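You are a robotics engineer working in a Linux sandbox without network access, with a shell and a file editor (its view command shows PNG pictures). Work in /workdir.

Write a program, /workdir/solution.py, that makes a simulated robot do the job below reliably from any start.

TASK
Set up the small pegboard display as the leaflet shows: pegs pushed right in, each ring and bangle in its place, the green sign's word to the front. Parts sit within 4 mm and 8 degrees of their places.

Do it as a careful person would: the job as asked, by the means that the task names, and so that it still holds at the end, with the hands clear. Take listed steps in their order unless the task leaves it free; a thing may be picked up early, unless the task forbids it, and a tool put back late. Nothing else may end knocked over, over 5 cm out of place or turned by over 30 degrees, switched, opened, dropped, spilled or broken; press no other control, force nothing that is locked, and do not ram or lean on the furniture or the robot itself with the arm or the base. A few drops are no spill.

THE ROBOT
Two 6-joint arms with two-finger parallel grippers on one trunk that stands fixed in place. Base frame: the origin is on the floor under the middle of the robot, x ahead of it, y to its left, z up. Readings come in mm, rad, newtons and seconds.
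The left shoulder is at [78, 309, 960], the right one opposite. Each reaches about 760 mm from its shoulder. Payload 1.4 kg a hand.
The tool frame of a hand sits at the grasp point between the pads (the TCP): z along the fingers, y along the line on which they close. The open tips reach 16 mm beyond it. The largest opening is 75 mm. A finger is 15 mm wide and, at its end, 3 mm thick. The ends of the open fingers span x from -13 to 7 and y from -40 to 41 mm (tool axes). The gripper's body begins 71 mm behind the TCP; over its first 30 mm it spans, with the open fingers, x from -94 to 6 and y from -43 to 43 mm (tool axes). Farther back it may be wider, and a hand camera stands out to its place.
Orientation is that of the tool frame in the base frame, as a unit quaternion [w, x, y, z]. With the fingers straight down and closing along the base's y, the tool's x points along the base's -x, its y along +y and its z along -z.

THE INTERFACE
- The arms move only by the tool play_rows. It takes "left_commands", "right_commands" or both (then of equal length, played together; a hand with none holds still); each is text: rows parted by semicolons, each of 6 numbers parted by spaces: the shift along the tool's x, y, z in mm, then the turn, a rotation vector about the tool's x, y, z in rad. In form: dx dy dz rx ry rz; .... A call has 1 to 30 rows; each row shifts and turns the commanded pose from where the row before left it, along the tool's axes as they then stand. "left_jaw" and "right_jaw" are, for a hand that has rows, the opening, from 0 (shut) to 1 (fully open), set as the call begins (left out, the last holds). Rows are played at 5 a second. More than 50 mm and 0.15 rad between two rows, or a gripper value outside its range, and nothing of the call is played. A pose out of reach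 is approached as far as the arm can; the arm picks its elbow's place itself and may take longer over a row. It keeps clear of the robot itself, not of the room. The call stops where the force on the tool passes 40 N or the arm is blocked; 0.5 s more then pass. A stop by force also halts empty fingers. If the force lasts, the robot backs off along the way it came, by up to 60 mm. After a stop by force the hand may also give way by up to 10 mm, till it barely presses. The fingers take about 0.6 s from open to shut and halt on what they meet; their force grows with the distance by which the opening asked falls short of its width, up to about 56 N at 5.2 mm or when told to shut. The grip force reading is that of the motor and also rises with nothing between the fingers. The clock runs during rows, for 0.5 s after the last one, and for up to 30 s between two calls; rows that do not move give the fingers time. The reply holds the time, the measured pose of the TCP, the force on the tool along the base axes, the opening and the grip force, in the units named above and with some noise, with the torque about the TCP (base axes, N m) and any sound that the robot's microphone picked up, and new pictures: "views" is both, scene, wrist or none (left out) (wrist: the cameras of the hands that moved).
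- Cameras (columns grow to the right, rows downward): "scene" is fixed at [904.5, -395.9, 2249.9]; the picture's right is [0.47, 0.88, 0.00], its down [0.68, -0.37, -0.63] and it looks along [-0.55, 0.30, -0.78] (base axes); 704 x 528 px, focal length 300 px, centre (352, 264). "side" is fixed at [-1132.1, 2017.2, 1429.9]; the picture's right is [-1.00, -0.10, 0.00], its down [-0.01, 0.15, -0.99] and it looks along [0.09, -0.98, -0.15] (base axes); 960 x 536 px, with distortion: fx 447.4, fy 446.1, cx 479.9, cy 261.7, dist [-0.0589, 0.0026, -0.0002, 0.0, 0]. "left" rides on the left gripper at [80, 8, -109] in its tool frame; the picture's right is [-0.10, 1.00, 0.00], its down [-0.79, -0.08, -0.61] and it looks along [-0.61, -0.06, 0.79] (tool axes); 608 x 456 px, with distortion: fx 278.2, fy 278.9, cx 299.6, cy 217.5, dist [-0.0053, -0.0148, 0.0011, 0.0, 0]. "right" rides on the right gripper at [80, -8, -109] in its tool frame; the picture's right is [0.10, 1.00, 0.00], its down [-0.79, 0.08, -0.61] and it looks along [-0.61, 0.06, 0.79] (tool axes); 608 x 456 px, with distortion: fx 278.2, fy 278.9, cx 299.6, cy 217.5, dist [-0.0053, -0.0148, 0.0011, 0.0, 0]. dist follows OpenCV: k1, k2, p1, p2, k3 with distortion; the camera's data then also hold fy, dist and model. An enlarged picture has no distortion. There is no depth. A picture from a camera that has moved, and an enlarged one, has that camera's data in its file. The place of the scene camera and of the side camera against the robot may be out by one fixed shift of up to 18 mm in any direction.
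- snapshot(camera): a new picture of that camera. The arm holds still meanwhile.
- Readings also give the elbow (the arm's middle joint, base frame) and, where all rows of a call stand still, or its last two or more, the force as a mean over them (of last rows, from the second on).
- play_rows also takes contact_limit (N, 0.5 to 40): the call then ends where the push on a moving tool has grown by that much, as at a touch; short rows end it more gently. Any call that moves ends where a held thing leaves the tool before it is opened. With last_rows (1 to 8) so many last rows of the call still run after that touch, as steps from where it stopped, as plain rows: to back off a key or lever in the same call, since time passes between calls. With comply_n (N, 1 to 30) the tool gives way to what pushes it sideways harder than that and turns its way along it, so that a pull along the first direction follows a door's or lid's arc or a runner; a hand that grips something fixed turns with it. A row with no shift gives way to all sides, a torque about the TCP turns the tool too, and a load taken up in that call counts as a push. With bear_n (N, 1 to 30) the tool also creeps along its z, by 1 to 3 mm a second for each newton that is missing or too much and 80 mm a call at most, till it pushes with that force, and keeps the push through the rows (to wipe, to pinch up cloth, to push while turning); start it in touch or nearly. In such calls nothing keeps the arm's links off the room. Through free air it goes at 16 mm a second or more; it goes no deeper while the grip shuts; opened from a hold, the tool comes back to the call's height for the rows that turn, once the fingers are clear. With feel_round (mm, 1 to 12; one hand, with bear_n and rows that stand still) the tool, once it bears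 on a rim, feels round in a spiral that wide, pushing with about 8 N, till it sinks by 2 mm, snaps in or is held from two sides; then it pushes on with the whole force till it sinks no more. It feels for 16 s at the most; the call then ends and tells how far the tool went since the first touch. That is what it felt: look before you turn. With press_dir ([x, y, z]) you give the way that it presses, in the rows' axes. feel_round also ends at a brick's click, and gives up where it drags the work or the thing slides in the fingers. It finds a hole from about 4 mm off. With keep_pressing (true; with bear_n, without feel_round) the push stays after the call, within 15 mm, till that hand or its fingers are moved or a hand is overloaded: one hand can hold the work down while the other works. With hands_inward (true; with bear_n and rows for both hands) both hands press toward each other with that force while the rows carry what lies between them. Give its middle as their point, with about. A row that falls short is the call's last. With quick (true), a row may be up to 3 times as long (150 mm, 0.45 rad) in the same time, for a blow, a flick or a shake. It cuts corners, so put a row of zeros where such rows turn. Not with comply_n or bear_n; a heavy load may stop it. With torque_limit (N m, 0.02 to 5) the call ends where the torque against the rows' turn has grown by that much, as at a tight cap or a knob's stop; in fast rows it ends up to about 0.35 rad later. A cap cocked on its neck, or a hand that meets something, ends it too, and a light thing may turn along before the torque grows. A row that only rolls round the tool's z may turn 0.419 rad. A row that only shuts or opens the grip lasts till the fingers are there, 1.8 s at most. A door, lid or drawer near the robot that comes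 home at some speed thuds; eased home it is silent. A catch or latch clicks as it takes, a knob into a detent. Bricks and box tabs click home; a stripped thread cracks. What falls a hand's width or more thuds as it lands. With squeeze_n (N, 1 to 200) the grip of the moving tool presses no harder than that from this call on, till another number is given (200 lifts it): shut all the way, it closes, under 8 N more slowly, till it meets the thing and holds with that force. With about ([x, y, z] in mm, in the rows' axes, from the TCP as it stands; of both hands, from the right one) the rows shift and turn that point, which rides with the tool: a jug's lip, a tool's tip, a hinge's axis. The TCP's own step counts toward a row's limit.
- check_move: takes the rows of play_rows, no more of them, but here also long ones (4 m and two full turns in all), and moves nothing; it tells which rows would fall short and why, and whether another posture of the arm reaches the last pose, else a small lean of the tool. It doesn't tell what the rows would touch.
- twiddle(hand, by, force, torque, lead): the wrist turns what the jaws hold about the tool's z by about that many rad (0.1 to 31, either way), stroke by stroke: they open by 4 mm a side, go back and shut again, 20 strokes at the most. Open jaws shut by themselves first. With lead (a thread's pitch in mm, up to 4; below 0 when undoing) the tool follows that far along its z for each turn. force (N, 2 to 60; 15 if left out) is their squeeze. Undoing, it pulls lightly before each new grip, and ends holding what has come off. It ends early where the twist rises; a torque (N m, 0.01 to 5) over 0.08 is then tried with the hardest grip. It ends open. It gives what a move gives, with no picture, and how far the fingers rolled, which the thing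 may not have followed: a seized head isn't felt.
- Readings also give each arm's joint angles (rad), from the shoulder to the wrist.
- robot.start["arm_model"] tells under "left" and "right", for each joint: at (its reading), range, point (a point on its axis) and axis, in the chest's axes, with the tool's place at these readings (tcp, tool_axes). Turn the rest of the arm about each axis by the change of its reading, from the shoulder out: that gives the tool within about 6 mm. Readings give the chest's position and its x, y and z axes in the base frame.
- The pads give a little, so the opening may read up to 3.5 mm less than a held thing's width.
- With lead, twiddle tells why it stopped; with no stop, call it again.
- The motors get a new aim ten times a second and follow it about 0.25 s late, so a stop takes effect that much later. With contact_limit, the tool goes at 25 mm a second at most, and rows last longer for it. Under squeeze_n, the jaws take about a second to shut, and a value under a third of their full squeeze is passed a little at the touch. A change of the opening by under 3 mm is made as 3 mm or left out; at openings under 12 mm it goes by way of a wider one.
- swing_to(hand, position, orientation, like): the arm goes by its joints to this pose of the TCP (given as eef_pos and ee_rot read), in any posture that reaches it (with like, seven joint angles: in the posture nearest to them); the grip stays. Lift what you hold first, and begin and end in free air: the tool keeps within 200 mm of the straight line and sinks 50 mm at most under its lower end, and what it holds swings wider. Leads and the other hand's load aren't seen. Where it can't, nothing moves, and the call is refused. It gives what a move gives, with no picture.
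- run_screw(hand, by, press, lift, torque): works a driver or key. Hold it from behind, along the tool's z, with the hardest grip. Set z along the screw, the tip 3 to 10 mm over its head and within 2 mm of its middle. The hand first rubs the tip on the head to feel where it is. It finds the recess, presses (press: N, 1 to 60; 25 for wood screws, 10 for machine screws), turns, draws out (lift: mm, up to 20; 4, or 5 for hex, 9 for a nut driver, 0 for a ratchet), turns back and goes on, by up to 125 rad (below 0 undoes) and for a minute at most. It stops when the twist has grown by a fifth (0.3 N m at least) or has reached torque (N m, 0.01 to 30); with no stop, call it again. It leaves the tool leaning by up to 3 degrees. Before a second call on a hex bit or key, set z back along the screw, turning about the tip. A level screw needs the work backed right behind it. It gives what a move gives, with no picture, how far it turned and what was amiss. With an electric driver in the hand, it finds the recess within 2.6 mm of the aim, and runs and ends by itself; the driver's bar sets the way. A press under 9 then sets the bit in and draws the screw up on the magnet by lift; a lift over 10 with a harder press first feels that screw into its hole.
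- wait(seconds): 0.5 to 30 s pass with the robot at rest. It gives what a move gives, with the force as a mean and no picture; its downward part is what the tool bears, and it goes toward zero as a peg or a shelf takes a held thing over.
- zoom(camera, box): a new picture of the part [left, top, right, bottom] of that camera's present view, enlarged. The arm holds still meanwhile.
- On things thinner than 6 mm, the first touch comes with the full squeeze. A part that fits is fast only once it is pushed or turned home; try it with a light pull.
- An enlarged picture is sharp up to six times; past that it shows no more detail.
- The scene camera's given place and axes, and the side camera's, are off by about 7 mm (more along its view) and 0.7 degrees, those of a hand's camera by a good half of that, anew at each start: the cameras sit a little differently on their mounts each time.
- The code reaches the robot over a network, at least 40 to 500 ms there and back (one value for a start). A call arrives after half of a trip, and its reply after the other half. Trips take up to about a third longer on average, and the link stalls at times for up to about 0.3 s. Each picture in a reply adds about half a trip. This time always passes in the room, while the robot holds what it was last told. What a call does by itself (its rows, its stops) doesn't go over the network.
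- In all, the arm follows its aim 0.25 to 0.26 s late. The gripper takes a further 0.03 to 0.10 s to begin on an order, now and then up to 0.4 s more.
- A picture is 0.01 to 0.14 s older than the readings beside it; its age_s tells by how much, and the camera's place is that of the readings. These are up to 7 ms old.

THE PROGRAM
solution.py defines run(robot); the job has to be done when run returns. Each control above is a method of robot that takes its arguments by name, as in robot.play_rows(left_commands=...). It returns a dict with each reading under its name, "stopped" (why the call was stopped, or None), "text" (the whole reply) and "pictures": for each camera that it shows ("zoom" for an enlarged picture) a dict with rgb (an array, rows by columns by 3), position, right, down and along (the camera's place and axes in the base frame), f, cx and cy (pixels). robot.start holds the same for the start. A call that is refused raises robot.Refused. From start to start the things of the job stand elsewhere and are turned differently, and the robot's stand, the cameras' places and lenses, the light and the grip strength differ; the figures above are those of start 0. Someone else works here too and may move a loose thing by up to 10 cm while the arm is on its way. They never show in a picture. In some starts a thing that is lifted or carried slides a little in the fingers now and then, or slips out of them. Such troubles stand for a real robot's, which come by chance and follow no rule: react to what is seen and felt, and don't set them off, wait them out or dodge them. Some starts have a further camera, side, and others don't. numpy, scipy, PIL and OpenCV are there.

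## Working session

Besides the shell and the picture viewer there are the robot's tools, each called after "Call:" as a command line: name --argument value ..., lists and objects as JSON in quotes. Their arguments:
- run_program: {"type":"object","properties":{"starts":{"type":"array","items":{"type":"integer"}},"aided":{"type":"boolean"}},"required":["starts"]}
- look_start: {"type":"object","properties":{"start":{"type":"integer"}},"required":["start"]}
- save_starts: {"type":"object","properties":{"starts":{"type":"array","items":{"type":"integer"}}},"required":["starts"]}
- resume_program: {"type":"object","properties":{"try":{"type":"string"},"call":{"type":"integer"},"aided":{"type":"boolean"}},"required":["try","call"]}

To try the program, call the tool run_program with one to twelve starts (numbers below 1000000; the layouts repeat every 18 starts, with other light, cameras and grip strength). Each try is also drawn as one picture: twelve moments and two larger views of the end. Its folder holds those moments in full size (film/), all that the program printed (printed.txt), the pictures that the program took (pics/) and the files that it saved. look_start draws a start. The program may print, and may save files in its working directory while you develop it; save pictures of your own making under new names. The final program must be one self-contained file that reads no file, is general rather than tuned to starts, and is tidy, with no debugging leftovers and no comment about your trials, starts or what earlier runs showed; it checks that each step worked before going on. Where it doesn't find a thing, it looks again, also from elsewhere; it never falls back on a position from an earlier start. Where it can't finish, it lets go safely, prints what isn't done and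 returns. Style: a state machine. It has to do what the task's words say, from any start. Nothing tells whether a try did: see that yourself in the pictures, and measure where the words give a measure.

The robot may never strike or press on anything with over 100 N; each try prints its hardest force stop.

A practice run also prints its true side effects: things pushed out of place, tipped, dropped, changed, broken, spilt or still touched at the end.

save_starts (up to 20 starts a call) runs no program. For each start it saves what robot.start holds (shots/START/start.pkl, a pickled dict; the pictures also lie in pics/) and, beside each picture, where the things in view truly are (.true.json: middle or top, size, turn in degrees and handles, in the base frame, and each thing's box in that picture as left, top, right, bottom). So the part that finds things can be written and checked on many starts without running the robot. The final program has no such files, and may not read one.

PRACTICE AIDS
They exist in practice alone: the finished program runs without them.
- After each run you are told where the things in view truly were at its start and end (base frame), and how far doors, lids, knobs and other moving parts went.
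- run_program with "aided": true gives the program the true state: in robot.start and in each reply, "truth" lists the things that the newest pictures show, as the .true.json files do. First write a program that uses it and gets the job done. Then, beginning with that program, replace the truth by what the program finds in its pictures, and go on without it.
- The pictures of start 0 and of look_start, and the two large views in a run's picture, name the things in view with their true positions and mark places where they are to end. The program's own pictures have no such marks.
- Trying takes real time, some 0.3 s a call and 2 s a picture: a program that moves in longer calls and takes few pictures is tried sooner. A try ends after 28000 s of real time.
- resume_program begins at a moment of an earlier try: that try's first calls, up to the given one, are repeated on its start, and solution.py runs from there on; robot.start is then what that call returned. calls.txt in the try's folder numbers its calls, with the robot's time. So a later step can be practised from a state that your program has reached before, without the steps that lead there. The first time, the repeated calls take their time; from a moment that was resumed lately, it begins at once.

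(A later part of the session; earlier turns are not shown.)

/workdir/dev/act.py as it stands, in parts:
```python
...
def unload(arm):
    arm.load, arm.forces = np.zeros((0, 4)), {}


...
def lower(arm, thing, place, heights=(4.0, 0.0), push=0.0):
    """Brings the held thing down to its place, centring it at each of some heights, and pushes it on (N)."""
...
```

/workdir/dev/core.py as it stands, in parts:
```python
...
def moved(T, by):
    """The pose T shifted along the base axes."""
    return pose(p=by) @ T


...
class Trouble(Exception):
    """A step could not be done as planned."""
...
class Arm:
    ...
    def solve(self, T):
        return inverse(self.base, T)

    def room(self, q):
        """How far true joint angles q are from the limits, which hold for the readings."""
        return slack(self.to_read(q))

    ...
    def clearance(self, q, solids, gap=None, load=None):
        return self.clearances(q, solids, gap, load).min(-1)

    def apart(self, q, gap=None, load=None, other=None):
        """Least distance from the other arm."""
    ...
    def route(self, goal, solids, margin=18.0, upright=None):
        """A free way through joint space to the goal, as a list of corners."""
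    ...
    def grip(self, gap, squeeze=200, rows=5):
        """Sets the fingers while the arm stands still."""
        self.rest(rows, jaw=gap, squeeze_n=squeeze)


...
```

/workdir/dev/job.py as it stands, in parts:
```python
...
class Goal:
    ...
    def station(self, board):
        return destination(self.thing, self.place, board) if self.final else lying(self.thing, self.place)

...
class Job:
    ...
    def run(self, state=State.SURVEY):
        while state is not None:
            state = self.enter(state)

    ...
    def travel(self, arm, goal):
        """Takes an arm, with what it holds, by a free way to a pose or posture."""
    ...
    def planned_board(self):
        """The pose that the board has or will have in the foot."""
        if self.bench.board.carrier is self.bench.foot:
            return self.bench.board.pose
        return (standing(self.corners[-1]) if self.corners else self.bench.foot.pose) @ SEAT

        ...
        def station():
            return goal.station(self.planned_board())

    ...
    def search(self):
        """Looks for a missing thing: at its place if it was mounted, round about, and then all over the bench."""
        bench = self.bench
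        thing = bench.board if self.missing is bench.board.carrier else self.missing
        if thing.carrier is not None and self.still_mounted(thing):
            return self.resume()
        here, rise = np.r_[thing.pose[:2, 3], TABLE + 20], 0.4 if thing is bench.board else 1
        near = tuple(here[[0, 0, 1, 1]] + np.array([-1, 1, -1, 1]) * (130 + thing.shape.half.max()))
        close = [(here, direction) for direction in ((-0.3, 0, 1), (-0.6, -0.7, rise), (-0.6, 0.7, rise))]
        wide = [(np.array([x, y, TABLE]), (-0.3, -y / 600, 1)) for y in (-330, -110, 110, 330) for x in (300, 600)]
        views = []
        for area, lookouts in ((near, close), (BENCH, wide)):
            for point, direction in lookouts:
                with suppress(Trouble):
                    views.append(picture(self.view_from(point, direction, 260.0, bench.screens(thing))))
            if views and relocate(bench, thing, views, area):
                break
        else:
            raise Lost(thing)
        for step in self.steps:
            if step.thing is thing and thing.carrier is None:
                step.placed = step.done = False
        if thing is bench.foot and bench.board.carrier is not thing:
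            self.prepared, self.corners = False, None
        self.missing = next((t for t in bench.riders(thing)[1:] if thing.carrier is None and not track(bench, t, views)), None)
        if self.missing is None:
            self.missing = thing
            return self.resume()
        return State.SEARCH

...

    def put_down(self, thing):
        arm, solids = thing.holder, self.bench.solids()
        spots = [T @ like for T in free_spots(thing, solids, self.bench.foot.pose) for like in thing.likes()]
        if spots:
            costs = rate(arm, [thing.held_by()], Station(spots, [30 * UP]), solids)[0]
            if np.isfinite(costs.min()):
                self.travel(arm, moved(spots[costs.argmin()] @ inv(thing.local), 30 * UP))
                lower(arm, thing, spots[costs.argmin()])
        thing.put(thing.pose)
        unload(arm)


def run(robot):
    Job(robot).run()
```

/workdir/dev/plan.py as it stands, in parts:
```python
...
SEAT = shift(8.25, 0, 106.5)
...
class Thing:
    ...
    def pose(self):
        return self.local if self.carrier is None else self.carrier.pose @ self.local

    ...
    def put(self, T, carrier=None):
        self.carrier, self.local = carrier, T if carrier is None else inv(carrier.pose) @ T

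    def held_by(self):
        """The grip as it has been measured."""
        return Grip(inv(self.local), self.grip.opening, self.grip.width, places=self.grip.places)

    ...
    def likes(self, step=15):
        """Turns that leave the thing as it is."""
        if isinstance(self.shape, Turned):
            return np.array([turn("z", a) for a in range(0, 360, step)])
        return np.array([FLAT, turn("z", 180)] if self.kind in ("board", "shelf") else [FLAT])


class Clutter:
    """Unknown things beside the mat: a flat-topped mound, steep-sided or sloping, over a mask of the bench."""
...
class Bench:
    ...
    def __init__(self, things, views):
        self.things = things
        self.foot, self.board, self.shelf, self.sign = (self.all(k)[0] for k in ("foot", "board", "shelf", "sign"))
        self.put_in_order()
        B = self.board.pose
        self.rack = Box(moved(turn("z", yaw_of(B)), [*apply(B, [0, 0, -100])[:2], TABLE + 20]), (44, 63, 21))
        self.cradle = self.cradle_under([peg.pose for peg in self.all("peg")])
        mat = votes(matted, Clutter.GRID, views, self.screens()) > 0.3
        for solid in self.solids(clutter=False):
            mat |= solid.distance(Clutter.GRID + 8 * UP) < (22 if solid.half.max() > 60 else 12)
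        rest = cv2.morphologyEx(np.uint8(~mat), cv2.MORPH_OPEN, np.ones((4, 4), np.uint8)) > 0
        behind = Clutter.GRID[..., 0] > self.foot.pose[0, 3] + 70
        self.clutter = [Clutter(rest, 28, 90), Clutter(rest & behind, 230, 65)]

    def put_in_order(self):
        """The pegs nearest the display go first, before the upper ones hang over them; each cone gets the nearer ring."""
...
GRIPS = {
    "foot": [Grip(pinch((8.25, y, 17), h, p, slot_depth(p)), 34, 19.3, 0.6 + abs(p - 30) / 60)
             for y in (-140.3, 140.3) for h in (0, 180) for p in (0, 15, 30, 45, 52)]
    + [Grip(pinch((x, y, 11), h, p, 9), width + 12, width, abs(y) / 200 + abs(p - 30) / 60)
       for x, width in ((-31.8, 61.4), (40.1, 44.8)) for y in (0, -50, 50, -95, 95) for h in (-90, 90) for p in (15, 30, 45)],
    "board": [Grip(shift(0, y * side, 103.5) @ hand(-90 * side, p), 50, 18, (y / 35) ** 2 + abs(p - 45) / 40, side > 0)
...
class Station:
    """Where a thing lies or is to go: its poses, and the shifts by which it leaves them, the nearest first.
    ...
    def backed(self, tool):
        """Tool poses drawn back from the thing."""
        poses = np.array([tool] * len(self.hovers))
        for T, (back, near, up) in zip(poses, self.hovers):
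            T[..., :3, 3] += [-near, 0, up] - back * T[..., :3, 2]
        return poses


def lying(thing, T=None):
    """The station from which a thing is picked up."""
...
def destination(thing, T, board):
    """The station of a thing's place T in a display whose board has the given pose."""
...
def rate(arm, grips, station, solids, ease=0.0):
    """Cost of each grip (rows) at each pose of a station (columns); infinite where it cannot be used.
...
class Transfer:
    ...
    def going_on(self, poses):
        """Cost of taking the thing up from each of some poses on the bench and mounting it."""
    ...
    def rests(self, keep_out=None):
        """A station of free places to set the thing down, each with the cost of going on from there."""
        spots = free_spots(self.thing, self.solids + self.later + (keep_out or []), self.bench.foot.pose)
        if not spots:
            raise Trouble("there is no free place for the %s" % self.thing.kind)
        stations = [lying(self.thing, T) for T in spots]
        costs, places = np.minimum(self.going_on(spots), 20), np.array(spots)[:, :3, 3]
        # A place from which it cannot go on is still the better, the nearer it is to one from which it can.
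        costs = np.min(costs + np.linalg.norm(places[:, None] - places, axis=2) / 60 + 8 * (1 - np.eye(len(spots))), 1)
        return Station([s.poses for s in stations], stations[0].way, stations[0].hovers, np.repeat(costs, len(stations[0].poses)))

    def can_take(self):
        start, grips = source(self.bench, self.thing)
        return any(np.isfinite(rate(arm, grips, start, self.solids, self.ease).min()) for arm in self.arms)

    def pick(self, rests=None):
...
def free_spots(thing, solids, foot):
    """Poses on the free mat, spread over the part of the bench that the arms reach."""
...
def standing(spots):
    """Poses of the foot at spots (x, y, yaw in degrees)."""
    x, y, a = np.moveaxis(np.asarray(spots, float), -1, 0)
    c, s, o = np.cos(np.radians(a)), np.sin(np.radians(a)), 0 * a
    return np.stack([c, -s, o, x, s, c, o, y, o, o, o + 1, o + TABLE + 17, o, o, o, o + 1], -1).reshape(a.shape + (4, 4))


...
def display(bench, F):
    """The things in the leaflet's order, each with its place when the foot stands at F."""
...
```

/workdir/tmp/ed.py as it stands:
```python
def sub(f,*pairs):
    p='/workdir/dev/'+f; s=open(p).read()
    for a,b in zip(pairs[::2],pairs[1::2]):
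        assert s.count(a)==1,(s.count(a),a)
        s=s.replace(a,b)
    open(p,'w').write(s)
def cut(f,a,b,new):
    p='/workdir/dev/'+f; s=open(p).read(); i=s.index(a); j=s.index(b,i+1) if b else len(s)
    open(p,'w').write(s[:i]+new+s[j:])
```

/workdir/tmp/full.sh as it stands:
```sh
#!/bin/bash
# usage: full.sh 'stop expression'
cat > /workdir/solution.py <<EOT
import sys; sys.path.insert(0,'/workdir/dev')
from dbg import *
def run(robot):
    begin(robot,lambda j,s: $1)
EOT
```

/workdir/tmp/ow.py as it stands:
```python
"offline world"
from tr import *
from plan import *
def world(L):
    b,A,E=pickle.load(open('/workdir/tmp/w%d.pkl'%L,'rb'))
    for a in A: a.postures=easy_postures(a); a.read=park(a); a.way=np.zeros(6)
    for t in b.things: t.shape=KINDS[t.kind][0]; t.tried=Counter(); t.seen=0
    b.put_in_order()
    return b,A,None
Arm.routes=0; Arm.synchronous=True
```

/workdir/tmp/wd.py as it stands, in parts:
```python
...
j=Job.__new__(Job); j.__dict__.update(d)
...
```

```bash
cd /workdir/tmp; cat wd.py; export OMP_NUM_THREADS=1 OPENBLAS_NUM_THREADS=1; python wd.py 10 2>&1 | tail -20 | cut -c1-250
```

```text
"why for a dry-run failure"
from pv import *
from why import why
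import job
from job import *
d,state=pickle.load(open('dry%s.pkl'%sys.argv[1],'rb'))
j=Job.__new__(Job); j.__dict__.update(d)
for t in j.bench.things: t.shape=KINDS[t.kind][0]
th=j.step.thing; print(state,th.kind,th.pose[:3,3],j.aside is not None,spot_of(j.bench.foot.pose))
cv2.imwrite('m.png',cv2.resize(planview(j.bench,'',[] if j.course is None else [standing(j.course[-1])]),None,fx=2,fy=2))
if __name__=='__main__':
  plan=j.transfer()
  if not th.holder:
    st,grips=source(j.bench,th)
    for arm in j.arms:
        print(rate(arm,grips,st,plan.solids).min(1),rate(arm,grips,st,plan.later).min(1))
        for n,g in enumerate(grips):
            print(arm.name,n,end=''); why(arm,g,st,plan.later,1)
left 1  like 19 room [-0.21 -0.21 -0.21 -0.21 -0.21] free [-10.    -9.    -5.95  -9.    -5.77] jump 0.08 worst 54 ('Clutter', None, '')
left 2  like 12 room [-0.21 -0.21 -0.21 -0.21 -0.21] free [-7.48  8.04 13.13  6.14 13.32] jump 0.08 worst 0 
left 3  like 13 room [-0.21 -0.21 -0.21 -0.21 -0.21] free [-5.52  6.    6.32  7.    6.35] jump 0.08 worst 0 
left 4  like 14 room [-0.21 -0.21 -0.21 -0.21 -0.21] free [-1.   -1.    0.11 -1.    0.08] jump 0.08 worst 54 ('Clutter', None, '')
left 5  like 19 room [-0.21 -0.21 -0.21 -0.21 -0.21] free [-3.   -1.    0.86 -2.    2.02] jump 0.07 worst 54 ('Clutter', None, '')
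left 6  like 21 room [-0.21 -0.21 -0.21 -0.21 -0.21] free [-8.32 -5.44 -2.29 -6.3  -2.1 ] jump 0.07 worst 0 
left 7  like 12 room [-0.21 -0.21 -0.21 -0.21 -0.21] free [-9.57  4.31  2.92  3.16  3.06] jump 0.07 worst 0 
left 8  like 4 room [-0.21 -0.21 -0.21 -0.21 -0.21] free [-5.52  6.   11.    5.09 11.  ] jump 0.08 worst 0 
left 9  like 1 room [-0.21 -0.21 -0.21 -0.21 -0.21] free [-11.27  -8.3   -4.15  -7.83  -3.5 ] jump 0.09 worst 54 ('Clutter', None, '')
[1.43 1.14 0.63 0.86 1.15 1.43 1.15 0.55 0.79 1.08] [ inf 2.7  0.64 0.96 2.16 1.75 1.81 3.18  inf  inf]
right 0  like 22 room [-0.21 -0.21 -0.22 -0.21 -0.22] free [ 0.83 -0.37  2.4  -0.12  2.47] jump 0.11 worst 3 ('Box', array([ 62.5, 150. ,  17. ]), array([ 540.  , -194.48,  757.  ]))
right 1  like 0 room [0.3  0.26 0.16 0.27 0.15] free [ 5.94 16.58 30.   14.13 30.  ] jump 0.19 worst 0 
right 2  like 6 room [0.38 0.33 0.22 0.34 0.21] free [ 7.12 17.63 17.63 17.63 17.63] jump 0.18 worst 0 
right 3  like 5 room [0.55 0.49 0.39 0.51 0.39] free [ 7.67 30.   30.   27.67 30.  ] jump 0.17 worst 0 
right 4  like 0 room [1.02 1.03 1.05 1.03 1.06] free [ 7.63 17.15 17.15 14.44 17.15] jump 0.20 worst 0 
right 5  like 17 room [0.52 0.48 0.39 0.49 0.38] free [ 7.11 25.27 30.   21.27 30.  ] jump 0.16 worst 0 
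right 6  like 17 room [0.43 0.41 0.31 0.42 0.3 ] free [ 6.21 23.95 23.95 23.95 23.95] jump 0.17 worst 0 
right 7  like 17 room [0.33 0.27 0.15 0.28 0.14] free [7.12 8.85 8.85 8.85 8.85] jump 0.19 worst 0 
right 8  like 7 room [-0.06 -0.06 -0.06 -0.06 -0.06] free [-10.33  -5.2   -1.07  -7.58  -1.07] jump 0.17 worst 3 ('Box', array([ 62.5, 150. ,  17. ]), array([ 540.  , -194.48,  757.  ]))
right 9  like 7 room [-0.2 -0.2 -0.2 -0.2 -0.2] free [-9.43 -5.88 20.53 -6.55 20.53] jump 0.16 worst 3 ('Box', array([ 62.5, 150. ,  17. ]), array([ 540.  , -194.48,  757.  ]))
```

View /workdir/tmp/m.png

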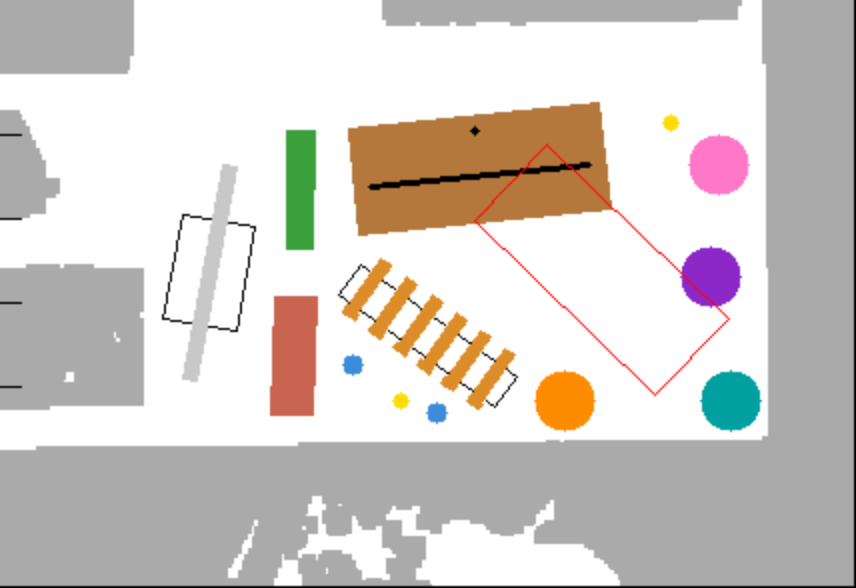

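```bash
cd /workdir; ls shots | head -30 | tr '\n' ' '; ls shots/10/pics 2>/dev/null; ls runs | grep -i "start10$\|start28\|start46"; python3 -c "
import cv2
a=cv2.imread('shots/10/pics/000_scene.png'); b=cv2.imread('shots/10/pics/000_right.png')
a=cv2.resize(a[170:330,250:470],None,fx=3.4,fy=3.4,interpolation=cv2.INTER_CUBIC)
cv2.imwrite('tmp/m.png',a)"
```

```text
0 1 10 11 12 13 14 15 16 17 2 3 4 5 6 7 8 9 000_left.json
000_left.png
000_left.true.json
000_right.json
000_right.png
000_right.true.json
000_scene.json
000_scene.png
000_scene.true.json
000_side.json
000_side.png
000_side.true.json
004_start10
004_start28
011_start10
```

View /workdir/tmp/o_011_start10.png

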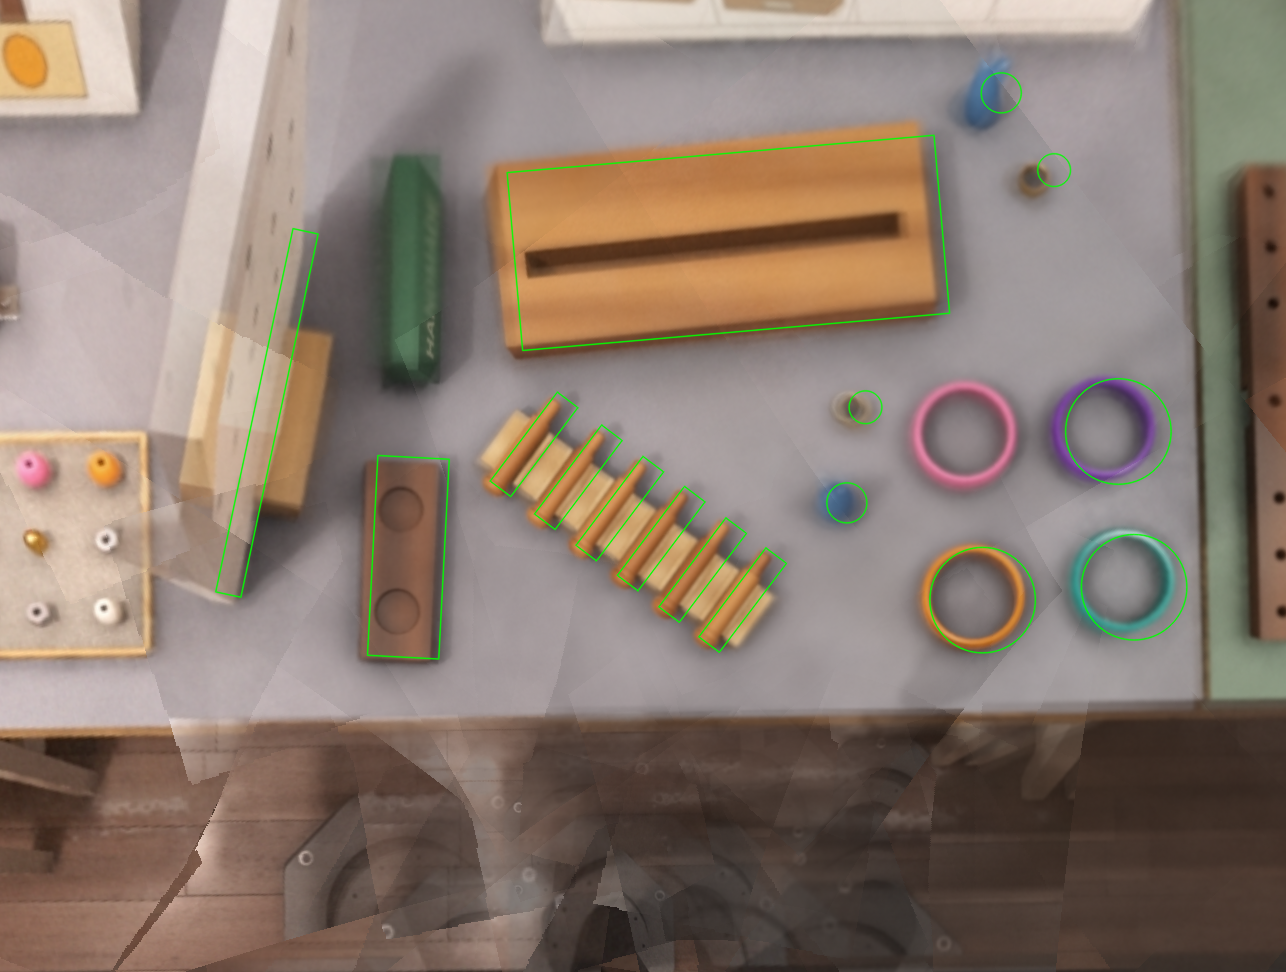

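```bash
cd /workdir/tmp; cat > t1.py <<'EOF'
from ow import *
np.set_printoptions(precision=1,suppress=True,linewidth=200)
b,A,_=world(10)
for yaw in (-16,-20,-24,-28,-36,-44):
    for y in (-100,-130,-160,-190,-220):
      row=''
      for x in range(520,620,16):
        s=np.array([x,y,yaw]); F=standing(s); solids=b.foot.solids(F); c=[]
        for th,T in display(b,F):
            if th.kind in('board','cone','sign'):
                grips=[g for g in GRIPS[th.family] if g.places]
                c.append(min(rate(a,grips,destination(th,T,F@SEAT),solids).min() for a in A))
            solids=solids+th.solids(T)
        row+=' '+''.join(str(min(int(v),9)) if v<99 else '.' for v in c)
      print(yaw,'%3d'%y,row)
EOF
export OMP_NUM_THREADS=1 OPENBLAS_NUM_THREADS=1; python t1.py; cat why.py | head -20
```

```text
-16 -100  0211 0211 1322 1423 163. 2... 3...
-16 -130  0211 0211 1312 1.14 1.2. 3.2. 4.3.
-16 -160  0211 0211 1312 1.1. 2.2. 3.2. 5.2.
-16 -190  0111 1212 1213 122. 332. 4.2. ..2.
-16 -220  1121 1123 122. 222. 523. .3.. .4..
-20 -100  0310 0311 0521 1.22 1.33 1.4. 2...
-20 -130  0211 0211 0311 1422 1533 1.5. 2...
-20 -160  0211 0211 0311 1312 152. 2.2. 3.3.
-20 -190  0211 0211 0312 1613 1.1. 2.2. 3.2.
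-20 -220  0111 0211 1212 121. 232. 3.2. 6.2.
-24 -100  0610 0.11 0.11 0.11 1.22 1.23 1.3.
-24 -130  0210 0311 0411 0.21 1.22 1.23 1.3.
-24 -160  0210 0211 0211 0321 1422 1.45 2...
-24 -190  0210 0211 0211 0312 1313 152. 2.3.
-24 -220  0211 0211 0311 1512 1.15 2.2. 3.2.
-28 -100  0310 0410 0.11 0.21 0.21 1.42 1..3
-28 -130  0410 0.10 0.11 0.11 0.21 1.22 1.34
-28 -160  0210 0210 0311 0.11 0.21 1.22 1.24
-28 -190  0210 0210 0211 0321 0422 1.43 1...
-28 -220  0210 0211 0211 0211 1312 1424 163.
-36 -100  0310 0.10 0.20 0.21 0.21 0.31 1.51
-36 -130  0210 0210 0320 0530 0..1 0..1 1..1
-36 -160  0210 0210 0310 0410 0.21 0.31 1..2
-36 -190  0310 0410 0.10 0.10 0.11 0.21 1.22
-36 -220  0210 0210 0310 0511 0.11 0.21 1.22
-44 -100  0410 0.10 0.20 0.20 0.40 0..1 0..1
-44 -130  0.10 0.10 0.10 0.10 0.20 0.31 0.41
-44 -160  0210 0310 0.10 0.10 0.20 0.21 0.31
-44 -190  0110 0210 0310 0420 0.20 0.31 0.41
-44 -220  0110 0210 0210 0310 0420 0631 0..1
"why is a station infeasible for a grip"
from lg import *
np.set_printoptions(precision=2,suppress=True,linewidth=200)
def why(arm,grip,station,solids,top=3):
    tools=station.poses@grip.pose; stops=station.stops(tools); q=arm.solve(stops); room=arm.room(q)
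    free=arm.clearances(q,solids,grip.opening,np.zeros((0,4)))
    jump=np.abs(q-q[0]).max((0,2))
    score=np.minimum(room.min(0)*50,free.min((0,2)))
    for k in np.argsort(-score)[:top]:
        i=np.unravel_index(free[:,k].argmin(),free[:,k].shape)
        s=solids[i[1]-3] if i[1]>2 else None
        print('  like',k,'room',room[:,k],'free',free[:,k].min(1),'jump %.2f'%jump[k],'worst',i[1],'' if s is None else (type(s).__name__,getattr(s,'half',None),s.pose[:3,3] if hasattr(s,'pose') else ''))
if __name__=='__main__':
    j,state,E,m=at(sys.argv[1],int(sys.argv[2])); print(state,m,spot_of(j.bench.foot.pose))
    th=j.step.thing; plan=j.transfer()
    if th.holder:
        arm=th.holder; g=Grip(inv(th.local),th.grip.opening,th.grip.width)
        print('measured'); why(arm,g,plan.goal,plan.later)
        print('nominal'); why(arm,th.grip,plan.goal,plan.later)
        print(plan.placing(arm,[g]).min(),plan.placing(arm,[th.grip]).min(),plan.handing(arm,g)[0],plan.handing(arm,th.grip)[0])
```

```bash
cd /workdir/tmp; cat > e1.py <<'EOF'
from ed import *
cut('plan.py','''        """A station of free places to set''','''    def can_take''','''        """A station of free places to set the thing down, each with the cost of going on from there.

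        A place from which it cannot go on, or at which it cannot stay, may still bring it nearer to a good one."""
        spots = free_spots(self.thing, self.solids + self.later + (keep_out or []), self.bench.foot.pose)
        if not spots:
            raise Trouble("there is no free place for the %s" % self.thing.kind)
        costs = np.minimum(self.going_on(spots), 30)
        spots += free_spots(self.thing, self.solids, self.bench.foot.pose) if keep_out else []
        places, stations = np.array(spots)[:, :3, 3], [lying(self.thing, T) for T in spots]
        detours = np.linalg.norm(places[:, None] - places[:len(costs)], axis=2) / 60 + 8 * (1 - np.eye(len(spots), len(costs)))
        costs = np.repeat(np.min(costs + detours, 1), len(stations[0].poses))
        return Station([s.poses for s in stations], stations[0].way, stations[0].hovers, costs)

''')
sub('plan.py','''        rest = cv2.morphologyEx(np.uint8(~mat), cv2.MORPH_OPEN, np.ones((4, 4), np.uint8)) > 0
''','''        rest = cv2.morphologyEx(np.uint8(~mat), cv2.MORPH_OPEN, np.ones((4, 4), np.uint8))
        patches = cv2.connectedComponents(cv2.erode(1 - rest, np.ones((3, 3), np.uint8)), connectivity=4)[1]
        bench = patches == patches[tuple(np.int32((self.foot.pose[:2, 3] - Clutter.ORIGIN) / 4))]
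        rest = cv2.dilate(np.uint8(bench), np.ones((3, 3), np.uint8)) == 0
''')
EOF
python e1.py; cat mk.py | head -20; export OMP_NUM_THREADS=1 OPENBLAS_NUM_THREADS=1; (python dry.py 10 > d1.txt 2>&1 & python dry.py 28 > d2.txt 2>&1; wait); cat d1.txt d2.txt | cut -c1-1800
```

```text
"offline: survey -> detected world, pickled"
from tr import *
from plan import *
for L in map(int,sys.argv[1:]):
    t=time.time(); A,V,tt,P,M=aligned(L); A,V,D,P,N=load('/workdir/sv/%d'%L); balance(V); b0=A['left'].base.copy()
    out=inventory(V); E=M@b0@inv(A['left'].base)
    b=Bench([Thing(k,T) for k,T in out],V)
    err=[min(((apply(E,T[:3,3])-true_pose(x)[:3,3]) for k,T in out),key=np.linalg.norm) for x in tt]
    for a in A.values(): a.robot=None; a.reply=None
    pickle.dump((b,[A['left'],A['right']],E),open('w%d.pkl'%L,'wb'))
    print(L,len(out),'tilt',np.degrees(log(E[:3,:3])),'dz',apply(E,[500,0,740])[2].round(1),'err',np.abs(err).max(0),'%.0fs'%(time.time()-t),flush=True)
L10 | ~ring:r3 rest[384, 44] | ~cone:r6 rest[426, 100] | ~cone:r15 rest[370, 2] | ~orange:r2 rest[384, -152] | ~teal:r7 rest[384, -348] | ~pink:r9 rest[664, -334] | ~purple:r8 rest[538, -68] | ~purple:l3 rest[622, 380] | ~ring:r5 rest[594, -348] slide[663.0, -90.0, -156.0] slide[664.0, -90.0, -74.0] slide[542.0, -196.0, -44.0] | board:l11 > q1.5 | peg:l5 > | peg:l5 > | peg:l4 > | peg:l4 > | peg:r3 > | peg:r3 > | shelf:l6 > | ring:l3 q1.9 | cone:r2 
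   TROUBLE PLACE cone: no free way for the right arm @['place', 'travel', 'go', 'route'] | ring:r3 q1.9 | cone:r2 q1.2 | orange:r7 | teal:r8 | pink:r8 | purple:l8 rest[398, 86] | purple:r3 | sign:l3 rest[552, 156] | sign:l2 rest[426, 156] | sign:r8 q1.3 [706, 264] 139s
L28 | ~ring:r3 rest[384, 44] | ~cone:r15 rest[370, 2] | ~orange:r7 rest[398, -152] | ~pink:r9 rest[664, -334] | ~purple:r8 rest[538, -68] | ~purple:l3 rest[622, 380] | ~ring:r5 rest[594, -348] slide[663.0, -89.0, -150.0] slide[665.0, -88.0, -75.0] slide[567.0, -195.0, -44.0] | board:l10 > q1.6 | peg:l5 > | peg:l5 > | peg:l5 > | peg:r4 > | peg:r3 > | peg:r3 > | shelf:l6 > | ~cone:r6 rest[370, 142] | ring:l3 q2.2 | cone:r1 q1.1 | ring:r3 q1.8 | cone:r2 q1.3 | orange:r8 | teal:r8 | pink:r8 | purple:l8 rest[398, 86] | purple:r3 rest[398, 86] | purple:r3 | sign:l3 rest[552, 156] | sign:l2 rest[426, 156] | sign:r8 q1.2 [725, 267] 138s
```

```bash
cd /workdir/tmp; cat > t1.py <<'EOF'
import sys; sys.argv=['','10']
from wd import *
arm=th.holder; g=j.goal; st=g.station(j.planned_board()); T=moved(st.poses[j.like]@inv(th.local),st.way[1]); q=arm.solve(T)
S=j.bench.solids()
print(arm.q,arm.clearance(arm.q,S),q,arm.clearance(q,S),arm.room(q),arm.apart(q)); print(T[:3,2],T[:3,3])
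B=j.bench.board.pose
for d in ([-20,0,0],[-40,0,0],[-60,0,0],[-80,0,10],[-40,0,30],[-40,30,0],[-40,-30,0]):
    qq=arm.solve(moved(T,B[:3,:3]@d)); print(d,arm.clearance(qq,S).round(1),arm.room(qq).round(2))
for k in range(4):
    t=time.time()
    try: print(len(arm.route(q,S,upright=th.local[:3,2])),time.time()-t)
    except Trouble as e: print(e,time.time()-t)
EOF
export OMP_NUM_THREADS=1 OPENBLAS_NUM_THREADS=1; python t1.py
```

```text
State.PLACE cone [425.45 100.21 825.68] False [ 530.27 -199.04  -44.93]
[0.59 1.   1.24 0.69 0.97 1.97] 30.0 [ 0.64  0.96  1.16  0.9   2.15 -1.84] 8.141097976280362 0.1692169772694485 398.1879773171826
[ 0.43 -0.38 -0.82] [543.94 -98.61 857.17]
[-20, 0, 0] 20.2 0.22
[-40, 0, 0] 30.0 0.27
[-60, 0, 0] 30.0 0.32
[-80, 0, 10] 30.0 0.37
[-40, 0, 30] 30.0 0.27
[-40, 30, 0] 30.0 0.27
[-40, -30, 0] 30.0 0.26
3 2.143103837966919
4 2.6987674236297607
4 1.162811517715454
3 3.1050875186920166
```

```bash
cd /workdir/tmp; cat > e1.py <<'EOF'
from ed import *
sub('plan.py','''        B = self.board.pose
        self.rack = Box''','''        self.racked = B = self.board.pose
        self.rack = Box''')
cut('job.py','''    def put_down''','''def run(robot)''','''    def put_down(self, thing):
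        bench, arm = self.bench, thing.holder
        places = [bench.racked] if thing is bench.board else free_spots(thing, bench.solids(), bench.foot.pose)
        rests = Station([T @ thing.likes() for T in places], [42 * UP])
        costs = rate(arm, [thing.held_by()], rests, bench.solids(), 1.2)[0]
        if np.isfinite(costs.min(initial=np.inf)):
            self.travel(arm, moved(rests.poses[costs.argmin()] @ inv(thing.local), 42 * UP))
            lower(arm, thing, rests.poses[costs.argmin()])
            self.exits[arm] = list(rests.backed(arm.pose))


''')
sub('job.py','''            with suppress(Trouble):
                self.put_down(thing)
            arm.grip(thing.grip.opening)
''','''            with suppress(Trouble):
                self.put_down(thing)
            thing.put(thing.pose)
            unload(arm)
            arm.grip(thing.grip.opening)
''')
EOF
python e1.py; cd ..
bash tmp/full.sh 'j.troubles[j.step]>=5'
```

```text
(no output)
```

Call:
run_program --starts '[64,66,72,68,78,65,71,70]' --aided true

```text
start 64: the program ran to its end; ended at 2736 s after 1461 calls; force stops 0; side effects: none; picture: runs/064_start64/film.png
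truly, at the start (base frame, mm): display foot middle [660.0, -60.0, 757.0], turned 95.0 degrees; small pegboard middle [541.0, 263.0, 865.0], turned -12.0 degrees; display peg middle [519.0, 75.0, 759.0], turned -127.0 degrees; display peg middle [496.0, 45.0, 759.0], turned -127.0 degrees; display peg middle [474.0, 16.0, 759.0], turned -127.0 degrees; display peg middle [453.0, -13.0, 759.0], turned -127.0 degrees; display peg middle [431.0, -42.0, 759.0], turned -127.0 degrees; display peg middle [410.0, -71.0, 759.0], turned -127.0 degrees; ring shelf middle [440.0, 164.0, 748.0], turned -3.0 degrees; ring cone middle [765.0, -252.0, 764.0], turned 91.0 degrees; wide band ring middle [545.0, -156.0, 744.0], turned -100.0 degrees; ring cone middle [478.0, -143.0, 764.0], turned -27.0 degrees; resin bangle middle [527.0, -333.0, 748.0], turned -94.0 degrees; resin bangle middle [410.0, -238.0, 748.0], turned -109.0 degrees; resin bangle middle [419.0, -345.0, 748.0], turned -85.0 degrees; resin bangle middle [525.0, -234.0, 748.0], turned -85.0 degrees
truly, at the end (base frame, mm): display foot middle [560.0, -195.0, 757.0], turned -130.0 degrees; small pegboard middle [566.0, -200.0, 863.0], turned -130.0 degrees; display peg middle [581.0, -103.0, 781.0], turned 52.0 degrees; display peg middle [539.0, -178.0, 809.0], turned 58.0 degrees; display peg middle [484.0, -250.0, 855.0], turned 51.0 degrees; display peg middle [600.0, -111.0, 945.0], turned 50.0 degrees; display peg middle [542.0, -180.0, 945.0], turned 42.0 degrees; display peg middle [485.0, -248.0, 945.0], turned 50.0 degrees; ring shelf middle [562.0, -138.0, 804.0], turned -127.0 degrees; ring cone middle [547.0, -158.0, 841.0], turned 15.0 degrees; wide band ring middle [591.0, -100.0, 829.0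], turned -96.0 degrees; ring cone middle [589.0, -103.0, 820.0], turned 10.0 degrees; wide band ring middle [549.0, -155.0, 851.0], turned -107.0 degrees; resin bangle middle [627.0, 370.0, 748.0], turned -6.0 degrees; resin bangle middle [398.0, -161.0, 748.0], turned -95.0 degrees; resin bangle middle [419.0, -345.0, 748.0], turned -85.0 degrees
the shelf is off by 3.8 mm and 2 degrees
check: the shelf is not where it was
search: the shelf is not where it was
search: the shelf is not where it was
search: the shelf is not where it was
search: the shelf is not where it was

start 66: the program ran to its end; ended at 2471 s after 1503 calls; force stops 0; side effects: none; picture: runs/064_start66/film.png
truly, at the start (base frame, mm): display foot middle [670.0, 26.0, 757.0], turned 89.0 degrees; small pegboard middle [516.0, 324.0, 865.0], turned -8.0 degrees; display peg middle [347.0, 87.0, 759.0], turned -84.0 degrees; display peg middle [351.0, 49.0, 759.0], turned -84.0 degrees; display peg middle [355.0, 13.0, 759.0], turned -84.0 degrees; display peg middle [358.0, -22.0, 759.0], turned -84.0 degrees; display peg middle [362.0, -58.0, 759.0], turned -84.0 degrees; display peg middle [365.0, -94.0, 759.0], turned -84.0 degrees; ring shelf middle [325.0, 212.0, 748.0], turned -88.0 degrees; ring cone middle [567.0, -84.0, 764.0], turned -142.0 degrees; wide band ring middle [575.0, -161.0, 744.0], turned -100.0 degrees; ring cone middle [507.0, 18.0, 764.0], turned 157.0 degrees; wide band ring middle [664.0, -199.0, 744.0], turned -122.0 degrees; resin bangle middle [465.0, -290.0, 748.0], turned -90.0 degrees; resin bangle middle [346.0, -184.0, 748.0], turned -96.0 degrees; resin bangle middle [350.0, -294.0, 748.0], turned -86.0 degrees
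truly, at the end (base frame, mm): display foot middle [548.0, 86.0, 757.0], turned -54.0 degrees; small pegboard middle [553.0, 91.0, 864.0], turned -54.0 degrees; display peg middle [475.0, 146.0, 809.0], turned -37.0 degrees; display peg middle [528.0, 73.0, 809.0], turned 108.0 degrees; display peg middle [581.0, 0.0, 855.0], turned 130.0 degrees; display peg middle [474.0, 145.0, 945.0], turned 139.0 degrees; display peg middle [528.0, 72.0, 945.0], turned 142.0 degrees; display peg middle [580.0, 0.0, 945.0], turned 126.0 degrees; ring shelf middle [498.0, 106.0, 817.0], turned -54.0 degrees; ring cone middle [516.0, 78.0, 846.0], turned 65.0 degrees; ring cone middle [476.0, 134.0, 846.0], turned 164.0 degrees; resin bangle middle [578.0, -4.0, 830.0], turned -51.0 degrees; resin bangle middle [471.0, 144.0, 920.0], turned -55.0 degrees; resin bangle middle [525.0, 68.0, 920.0], turned 129.0 degrees; resin bangle middle [575.0, -1.0, 920.0], turned 106.0 degrees; header sign middle [551.0, 92.0, 990.0], turned -54.0 degrees

start 72: the program ran to its end; ended at 2075 s after 1164 calls; force stops 0; side effects: show ring is still touched; picture: runs/064_start72/film.png
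truly, at the start (base frame, mm): display foot middle [670.0, -21.0, 757.0], turned -86.0 degrees; small pegboard middle [653.0, 291.0, 865.0], turned -4.0 degrees; display peg middle [397.0, 30.0, 759.0], turned -82.0 degrees; display peg middle [403.0, -8.0, 759.0], turned -82.0 degrees; display peg middle [408.0, -43.0, 759.0], turned -82.0 degrees; display peg middle [413.0, -79.0, 759.0], turned -82.0 degrees; display peg middle [418.0, -115.0, 759.0], turned -82.0 degrees; display peg middle [423.0, -150.0, 759.0], turned -82.0 degrees; ring shelf middle [494.0, 96.0, 748.0], turned -1.0 degrees; ring cone middle [677.0, -272.0, 764.0], turned 8.0 degrees; wide band ring middle [546.0, -162.0, 744.0], turned -110.0 degrees; ring cone middle [530.0, -71.0, 764.0], turned 106.0 degrees; wide band ring middle [608.0, -240.0, 744.0], turned -110.0 degrees; resin bangle middle [495.0, -332.0, 748.0], turned -93.0 degrees; resin bangle middle [410.0, -230.0, 748.0], turned -90.0 degrees; resin bangle middle [391.0, -342.0, 748.0], turned -113.0 degrees
truly, at the end (base frame, mm): display foot middle [541.0, 117.0, 757.0], turned -53.0 degrees; small pegboard middle [546.0, 122.0, 864.0], turned -53.0 degrees; display peg middle [467.0, 175.0, 809.0], turned 125.0 degrees; display peg middle [521.0, 104.0, 809.0], turned 127.0 degrees; display peg middle [576.0, 32.0, 855.0], turned 127.0 degrees; display peg middle [465.0, 175.0, 945.0], turned -66.0 degrees; display peg middle [520.0, 103.0, 945.0], turned -65.0 degrees; display peg middle [575.0, 32.0, 945.0], turned 126.0 degrees; ring shelf middle [491.0, 136.0, 817.0], turned -52.0 degrees; ring cone middle [578.0, -176.0, 750.0], turned 179.0 degrees; ring cone middle [469.0, 163.0, 846.0], turned 94.0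 degrees; wide band ring middle [243.0, -418.0, 1070.0], turned -109.0 degrees; resin bangle middle [495.0, -332.0, 748.0], turned -93.0 degrees; resin bangle middle [410.0, -230.0, 748.0], turned -90.0 degrees; resin bangle middle [391.0, -342.0, 748.0], turned -113.0 degrees; resin bangle middle [503.0, -236.0, 748.0], turned -87.0 degrees
carry: the cone is not where it was
search: the cone is not where it was
search: the cone is not where it was
search: the cone is not where it was
search: the cone is not where it was

start 68: the program ran to its end; ended at 1846 s after 978 calls; force stops 0; side effects: show ring is still touched; picture: runs/064_start68/film.png
truly, at the start (base frame, mm): display foot middle [528.0, 126.0, 757.0], turned -93.0 degrees; small pegboard middle [484.0, 414.0, 865.0], turned -18.0 degrees; display peg middle [346.0, 200.0, 759.0], turned -99.0 degrees; display peg middle [340.0, 162.0, 759.0], turned -98.0 degrees; display peg middle [335.0, 126.0, 759.0], turned -98.0 degrees; display peg middle [329.0, 91.0, 759.0], turned -99.0 degrees; display peg middle [324.0, 55.0, 759.0], turned -99.0 degrees; display peg middle [319.0, 19.0, 759.0], turned -99.0 degrees; ring shelf middle [318.0, 287.0, 748.0], turned 3.0 degrees; ring cone middle [406.0, 16.0, 764.0], turned -32.0 degrees; wide band ring middle [502.0, -98.0, 744.0], turned 166.0 degrees; ring cone middle [661.0, 150.0, 764.0], turned -120.0 degrees; wide band ring middle [595.0, -137.0, 744.0], turned -63.0 degrees; resin bangle middle [415.0, -190.0, 748.0], turned -90.0 degrees; resin bangle middle [312.0, -89.0, 748.0], turned -77.0 degrees; resin bangle middle [295.0, -198.0, 748.0], turned 105.0 degrees
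truly, at the end (base frame, mm): display foot middle [550.0, 60.0, 757.0], turned -57.0 degrees; small pegboard middle [556.0, 64.0, 864.0], turned -57.0 degrees; display peg middle [480.0, 123.0, 810.0], turned -62.0 degrees; display peg middle [530.0, 47.0, 810.0], turned -62.0 degrees; display peg middle [579.0, -29.0, 855.0], turned 120.0 degrees; display peg middle [480.0, 121.0, 945.0], turned 123.0 degrees; display peg middle [529.0, 47.0, 945.0], turned -61.0 degrees; display peg middle [578.0, -29.0, 945.0], turned -61.0 degrees; ring shelf middle [501.0, 82.0, 818.0], turned -57.0 degrees; ring cone middle [407.0, 23.0, 764.0], turned -16.0 degrees; wide band ring middle [502.0, -98.0, 744.0], turned 166.0 degrees; ring cone middle [334.0, 264.0, 764.0], turned -152.0 degrees; wide band ring middle [332.0, 262.0, 813.0], turned 2.0 degrees; resin bangle middle [415.0, -190.0, 748.0], turned -90.0 degrees; resin bangle middle [312.0, -89.0, 748.0], turned -77.0 degrees; resin bangle middle [295.0, -198.0, 748.0], turned 105.0 degrees
the peg is off by 6.4 mm and 3 degrees
pick: the peg is not where it was
pick: the peg is not where it was
search: the peg is not where it was
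place: the ring does not come down to its place
place: the place of the ring has moved
place: the place of the ring has moved
place: the place of the ring has moved
place: the ring does not come down to its place

start 78: the program ran to its end; ended at 2660 s after 1276 calls; force stops 0; side effects: none; picture: runs/064_start78/film.png
truly, at the start (base frame, mm): display foot middle [491.0, 55.0, 757.0], turned -81.0 degrees; small pegboard middle [424.0, 368.0, 865.0], turned 3.0 degrees; display peg middle [219.0, 183.0, 759.0], turned -83.0 degrees; display peg middle [224.0, 145.0, 759.0], turned -83.0 degrees; display peg middle [228.0, 109.0, 759.0], turned -83.0 degrees; display peg middle [232.0, 74.0, 759.0], turned -83.0 degrees; display peg middle [236.0, 38.0, 759.0], turned -83.0 degrees; display peg middle [240.0, 2.0, 759.0], turned -83.0 degrees; ring shelf middle [233.0, 263.0, 748.0], turned 5.0 degrees; ring cone middle [466.0, -158.0, 764.0], turned -76.0 degrees; wide band ring middle [359.0, -157.0, 744.0], turned -113.0 degrees; ring cone middle [543.0, -196.0, 764.0], turned -69.0 degrees; wide band ring middle [427.0, -241.0, 744.0], turned 135.0 degrees; resin bangle middle [333.0, -235.0, 748.0], turned -84.0 degrees; resin bangle middle [209.0, -103.0, 748.0], turned -79.0 degrees; resin bangle middle [197.0, -209.0, 748.0], turned -94.0 degrees
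truly, at the end (base frame, mm): display foot middle [491.0, 73.0, 757.0], turned -73.0 degrees; small pegboard middle [498.0, 74.0, 864.0], turned -73.0 degrees; display peg middle [443.0, 151.0, 809.0], turned -75.0 degrees; display peg middle [469.0, 65.0, 809.0], turned 110.0 degrees; display peg middle [494.0, -21.0, 855.0], turned -58.0 degrees; display peg middle [442.0, 151.0, 945.0], turned -77.0 degrees; display peg middle [467.0, 65.0, 945.0], turned 107.0 degrees; display peg middle [493.0, -22.0, 945.0], turned 106.0 degrees; ring shelf middle [451.0, 106.0, 817.0], turned 107.0 degrees; ring cone middle [439.0, 141.0, 846.0], turned -91.0 degrees; wide band ring middle [439.0, 140.0, 856.0], turned -133.0 degrees; ring cone middle [460.0, 72.0, 846.0], turned 105.0 degrees; wide band ring middle [460.0, 72.0, 856.0], turned -34.0 degrees; resin bangle middle [492.0, -24.0, 830.0], turned -70.0 degrees; resin bangle middle [438.0, 150.0, 920.0], turned 121.0 degrees; resin bangle middle [464.0, 62.0, 920.0], turned -55.0 degrees
pick: the peg is not where it was
pick: the peg is not where it was

start 65: the program ran to its end; ended at 2437 s after 1452 calls; force stops 0; side effects: none; picture: runs/064_start65/film.png
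truly, at the start (base frame, mm): display foot middle [450.0, 3.0, 757.0], turned -82.0 degrees; small pegboard middle [411.0, 299.0, 865.0], turned -1.0 degrees; display peg middle [274.0, 115.0, 759.0], turned -80.0 degrees; display peg middle [281.0, 77.0, 759.0], turned -80.0 degrees; display peg middle [287.0, 42.0, 759.0], turned -80.0 degrees; display peg middle [293.0, 6.0, 759.0], turned -80.0 degrees; display peg middle [299.0, -29.0, 759.0], turned -80.0 degrees; display peg middle [305.0, -65.0, 759.0], turned -80.0 degrees; ring shelf middle [329.0, 209.0, 748.0], turned 176.0 degrees; ring cone middle [557.0, -225.0, 764.0], turned -105.0 degrees; wide band ring middle [506.0, -228.0, 744.0], turned -66.0 degrees; ring cone middle [440.0, -259.0, 764.0], turned -94.0 degrees; wide band ring middle [421.0, -189.0, 744.0], turned -80.0 degrees; resin bangle middle [321.0, -277.0, 748.0], turned -101.0 degrees; resin bangle middle [210.0, -152.0, 748.0], turned -103.0 degrees; resin bangle middle [209.0, -289.0, 748.0], turned -86.0 degrees
truly, at the end (base frame, mm): display foot middle [478.0, 14.0, 757.0], turned -76.0 degrees; small pegboard middle [485.0, 15.0, 864.0], turned -76.0 degrees; display peg middle [477.0, -80.0, 855.0], turned 108.0 degrees; display peg middle [431.0, 94.0, 945.0], turned 106.0 degrees; display peg middle [454.0, 7.0, 945.0], turned 106.0 degrees; display peg middle [476.0, -80.0, 945.0], turned 104.0 degrees; ring shelf middle [439.0, 48.0, 817.0], turned -75.0 degrees; ring cone middle [429.0, 81.0, 846.0], turned 115.0 degrees; ring cone middle [447.0, 11.0, 846.0], turned 132.0 degrees; wide band ring middle [447.0, 11.0, 856.0], turned 109.0 degrees; resin bangle middle [473.0, -82.0, 830.0], turned -73.0 degrees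; resin bangle middle [426.0, 94.0, 920.0], turned -82.0 degrees; resin bangle middle [450.0, 6.0, 920.0], turned -68.0 degrees; resin bangle middle [473.0, -82.0, 920.0], turned -74.0 degrees; header sign middle [483.0, 16.0, 990.0], turned -75.0 degrees; dark swift arm middle [345.0, -405.0, 748.0], turned 0.0 degrees
pick: the board is not where it was
search: the board is not where it was
search: the board is not where it was
the purple is off by 2.8 mm and 2 degrees

start 71: the program ran to its end; ended at 2188 s after 1407 calls; force stops 0; side effects: none; picture: runs/064_start71/film.png
truly, at the start (base frame, mm): display foot middle [674.0, -109.0, 757.0], turned -72.0 degrees; small pegboard middle [643.0, 222.0, 865.0], turned -9.0 degrees; display peg middle [445.0, -5.0, 759.0], turned -105.0 degrees; display peg middle [436.0, -42.0, 759.0], turned -105.0 degrees; display peg middle [427.0, -77.0, 759.0], turned -105.0 degrees; display peg middle [418.0, -112.0, 759.0], turned -105.0 degrees; display peg middle [408.0, -147.0, 759.0], turned -105.0 degrees; display peg middle [399.0, -182.0, 759.0], turned -105.0 degrees; ring shelf middle [424.0, 141.0, 748.0], turned 9.0 degrees; wide band ring middle [654.0, -309.0, 744.0], turned -120.0 degrees; ring cone middle [744.0, -327.0, 764.0], turned 175.0 degrees; wide band ring middle [699.0, -384.0, 744.0], turned -150.0 degrees; resin bangle middle [522.0, -394.0, 748.0], turned -97.0 degrees; resin bangle middle [411.0, -272.0, 748.0], turned -71.0 degrees; resin bangle middle [402.0, -394.0, 748.0], turned -87.0 degrees; resin bangle middle [515.0, -280.0, 748.0], turned -90.0 degrees
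truly, at the end (base frame, mm): display foot middle [565.0, 28.0, 757.0], turned -56.0 degrees; small pegboard middle [570.0, 33.0, 864.0], turned -56.0 degrees; display peg middle [494.0, 90.0, 809.0], turned 124.0 degrees; display peg middle [544.0, 16.0, 809.0], turned 121.0 degrees; display peg middle [594.0, -59.0, 855.0], turned -44.0 degrees; display peg middle [493.0, 90.0, 945.0], turned 123.0 degrees; display peg middle [543.0, 15.0, 945.0], turned -52.0 degrees; display peg middle [593.0, -60.0, 945.0], turned -42.0 degrees; ring shelf middle [515.0, 51.0, 817.0], turned -57.0 degrees; wide band ring middle [494.0, 80.0, 856.0], turned 77.0 degrees; ring cone middle [534.0, 20.0, 846.0], turned 42.0 degrees; wide band ring middle [533.0, 19.0, 856.0], turned 68.0 degrees; resin bangle middle [590.0, -60.0, 830.0], turned -56.0 degrees; resin bangle middle [489.0, 89.0, 920.0], turned -61.0 degrees; resin bangle middle [539.0, 12.0, 920.0], turned 128.0 degrees; resin bangle middle [589.0, -63.0, 920.0], turned -57.0 degrees
the ring is off by 0.3 mm and 10 degrees

start 70: the program ran to its end; ended at 2696 s after 1655 calls; force stops 0; side effects: none; picture: runs/064_start70/film.png
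truly, at the start (base frame, mm): display foot middle [652.0, 99.0, 757.0], turned -95.0 degrees; small pegboard middle [476.0, 404.0, 865.0], turned -8.0 degrees; display peg middle [431.0, 205.0, 759.0], turned -116.0 degrees; display peg middle [414.0, 171.0, 759.0], turned -116.0 degrees; display peg middle [398.0, 138.0, 759.0], turned -116.0 degrees; display peg middle [382.0, 106.0, 759.0], turned -116.0 degrees; display peg middle [366.0, 74.0, 759.0], turned -116.0 degrees; display peg middle [350.0, 42.0, 759.0], turned -116.0 degrees; ring shelf middle [455.0, 299.0, 748.0], turned 2.0 degrees; ring cone middle [538.0, 141.0, 764.0], turned 85.0 degrees; wide band ring middle [591.0, -129.0, 744.0], turned -6.0 degrees; ring cone middle [679.0, -101.0, 764.0], turned -72.0 degrees; wide band ring middle [617.0, -209.0, 744.0], turned -73.0 degrees; resin bangle middle [462.0, -171.0, 748.0], turned -90.0 degrees; resin bangle middle [356.0, -77.0, 748.0], turned -70.0 degrees; resin bangle middle [368.0, -195.0, 748.0], turned -97.0 degrees
truly, at the end (base frame, mm): display foot middle [618.0, 85.0, 757.0], turned -59.0 degrees; small pegboard middle [624.0, 89.0, 864.0], turned -59.0 degrees; display peg middle [598.0, 72.0, 809.0], turned 117.0 degrees; display peg middle [644.0, -4.0, 855.0], turned 119.0 degrees; display peg middle [550.0, 148.0, 944.0], turned 122.0 degrees; display peg middle [597.0, 72.0, 945.0], turned 122.0 degrees; display peg middle [643.0, -6.0, 944.0], turned 122.0 degrees; ring shelf middle [571.0, 108.0, 817.0], turned -59.0 degrees; ring cone middle [552.0, 139.0, 846.0], turned -141.0 degrees; wide band ring middle [551.0, 139.0, 856.0], turned -157.0 degrees; ring cone middle [588.0, 76.0, 846.0], turned -154.0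 degrees; wide band ring middle [588.0, 76.0, 856.0], turned 157.0 degrees; resin bangle middle [639.0, -7.0, 830.0], turned -54.0 degrees; resin bangle middle [547.0, 148.0, 920.0], turned 114.0 degrees; resin bangle middle [593.0, 69.0, 920.0], turned -59.0 degrees; resin bangle middle [640.0, -9.0, 920.0], turned -54.0 degrees
place: a peg does not find its hole
pick: the peg is not where it was
pick: the peg is not where it was
```

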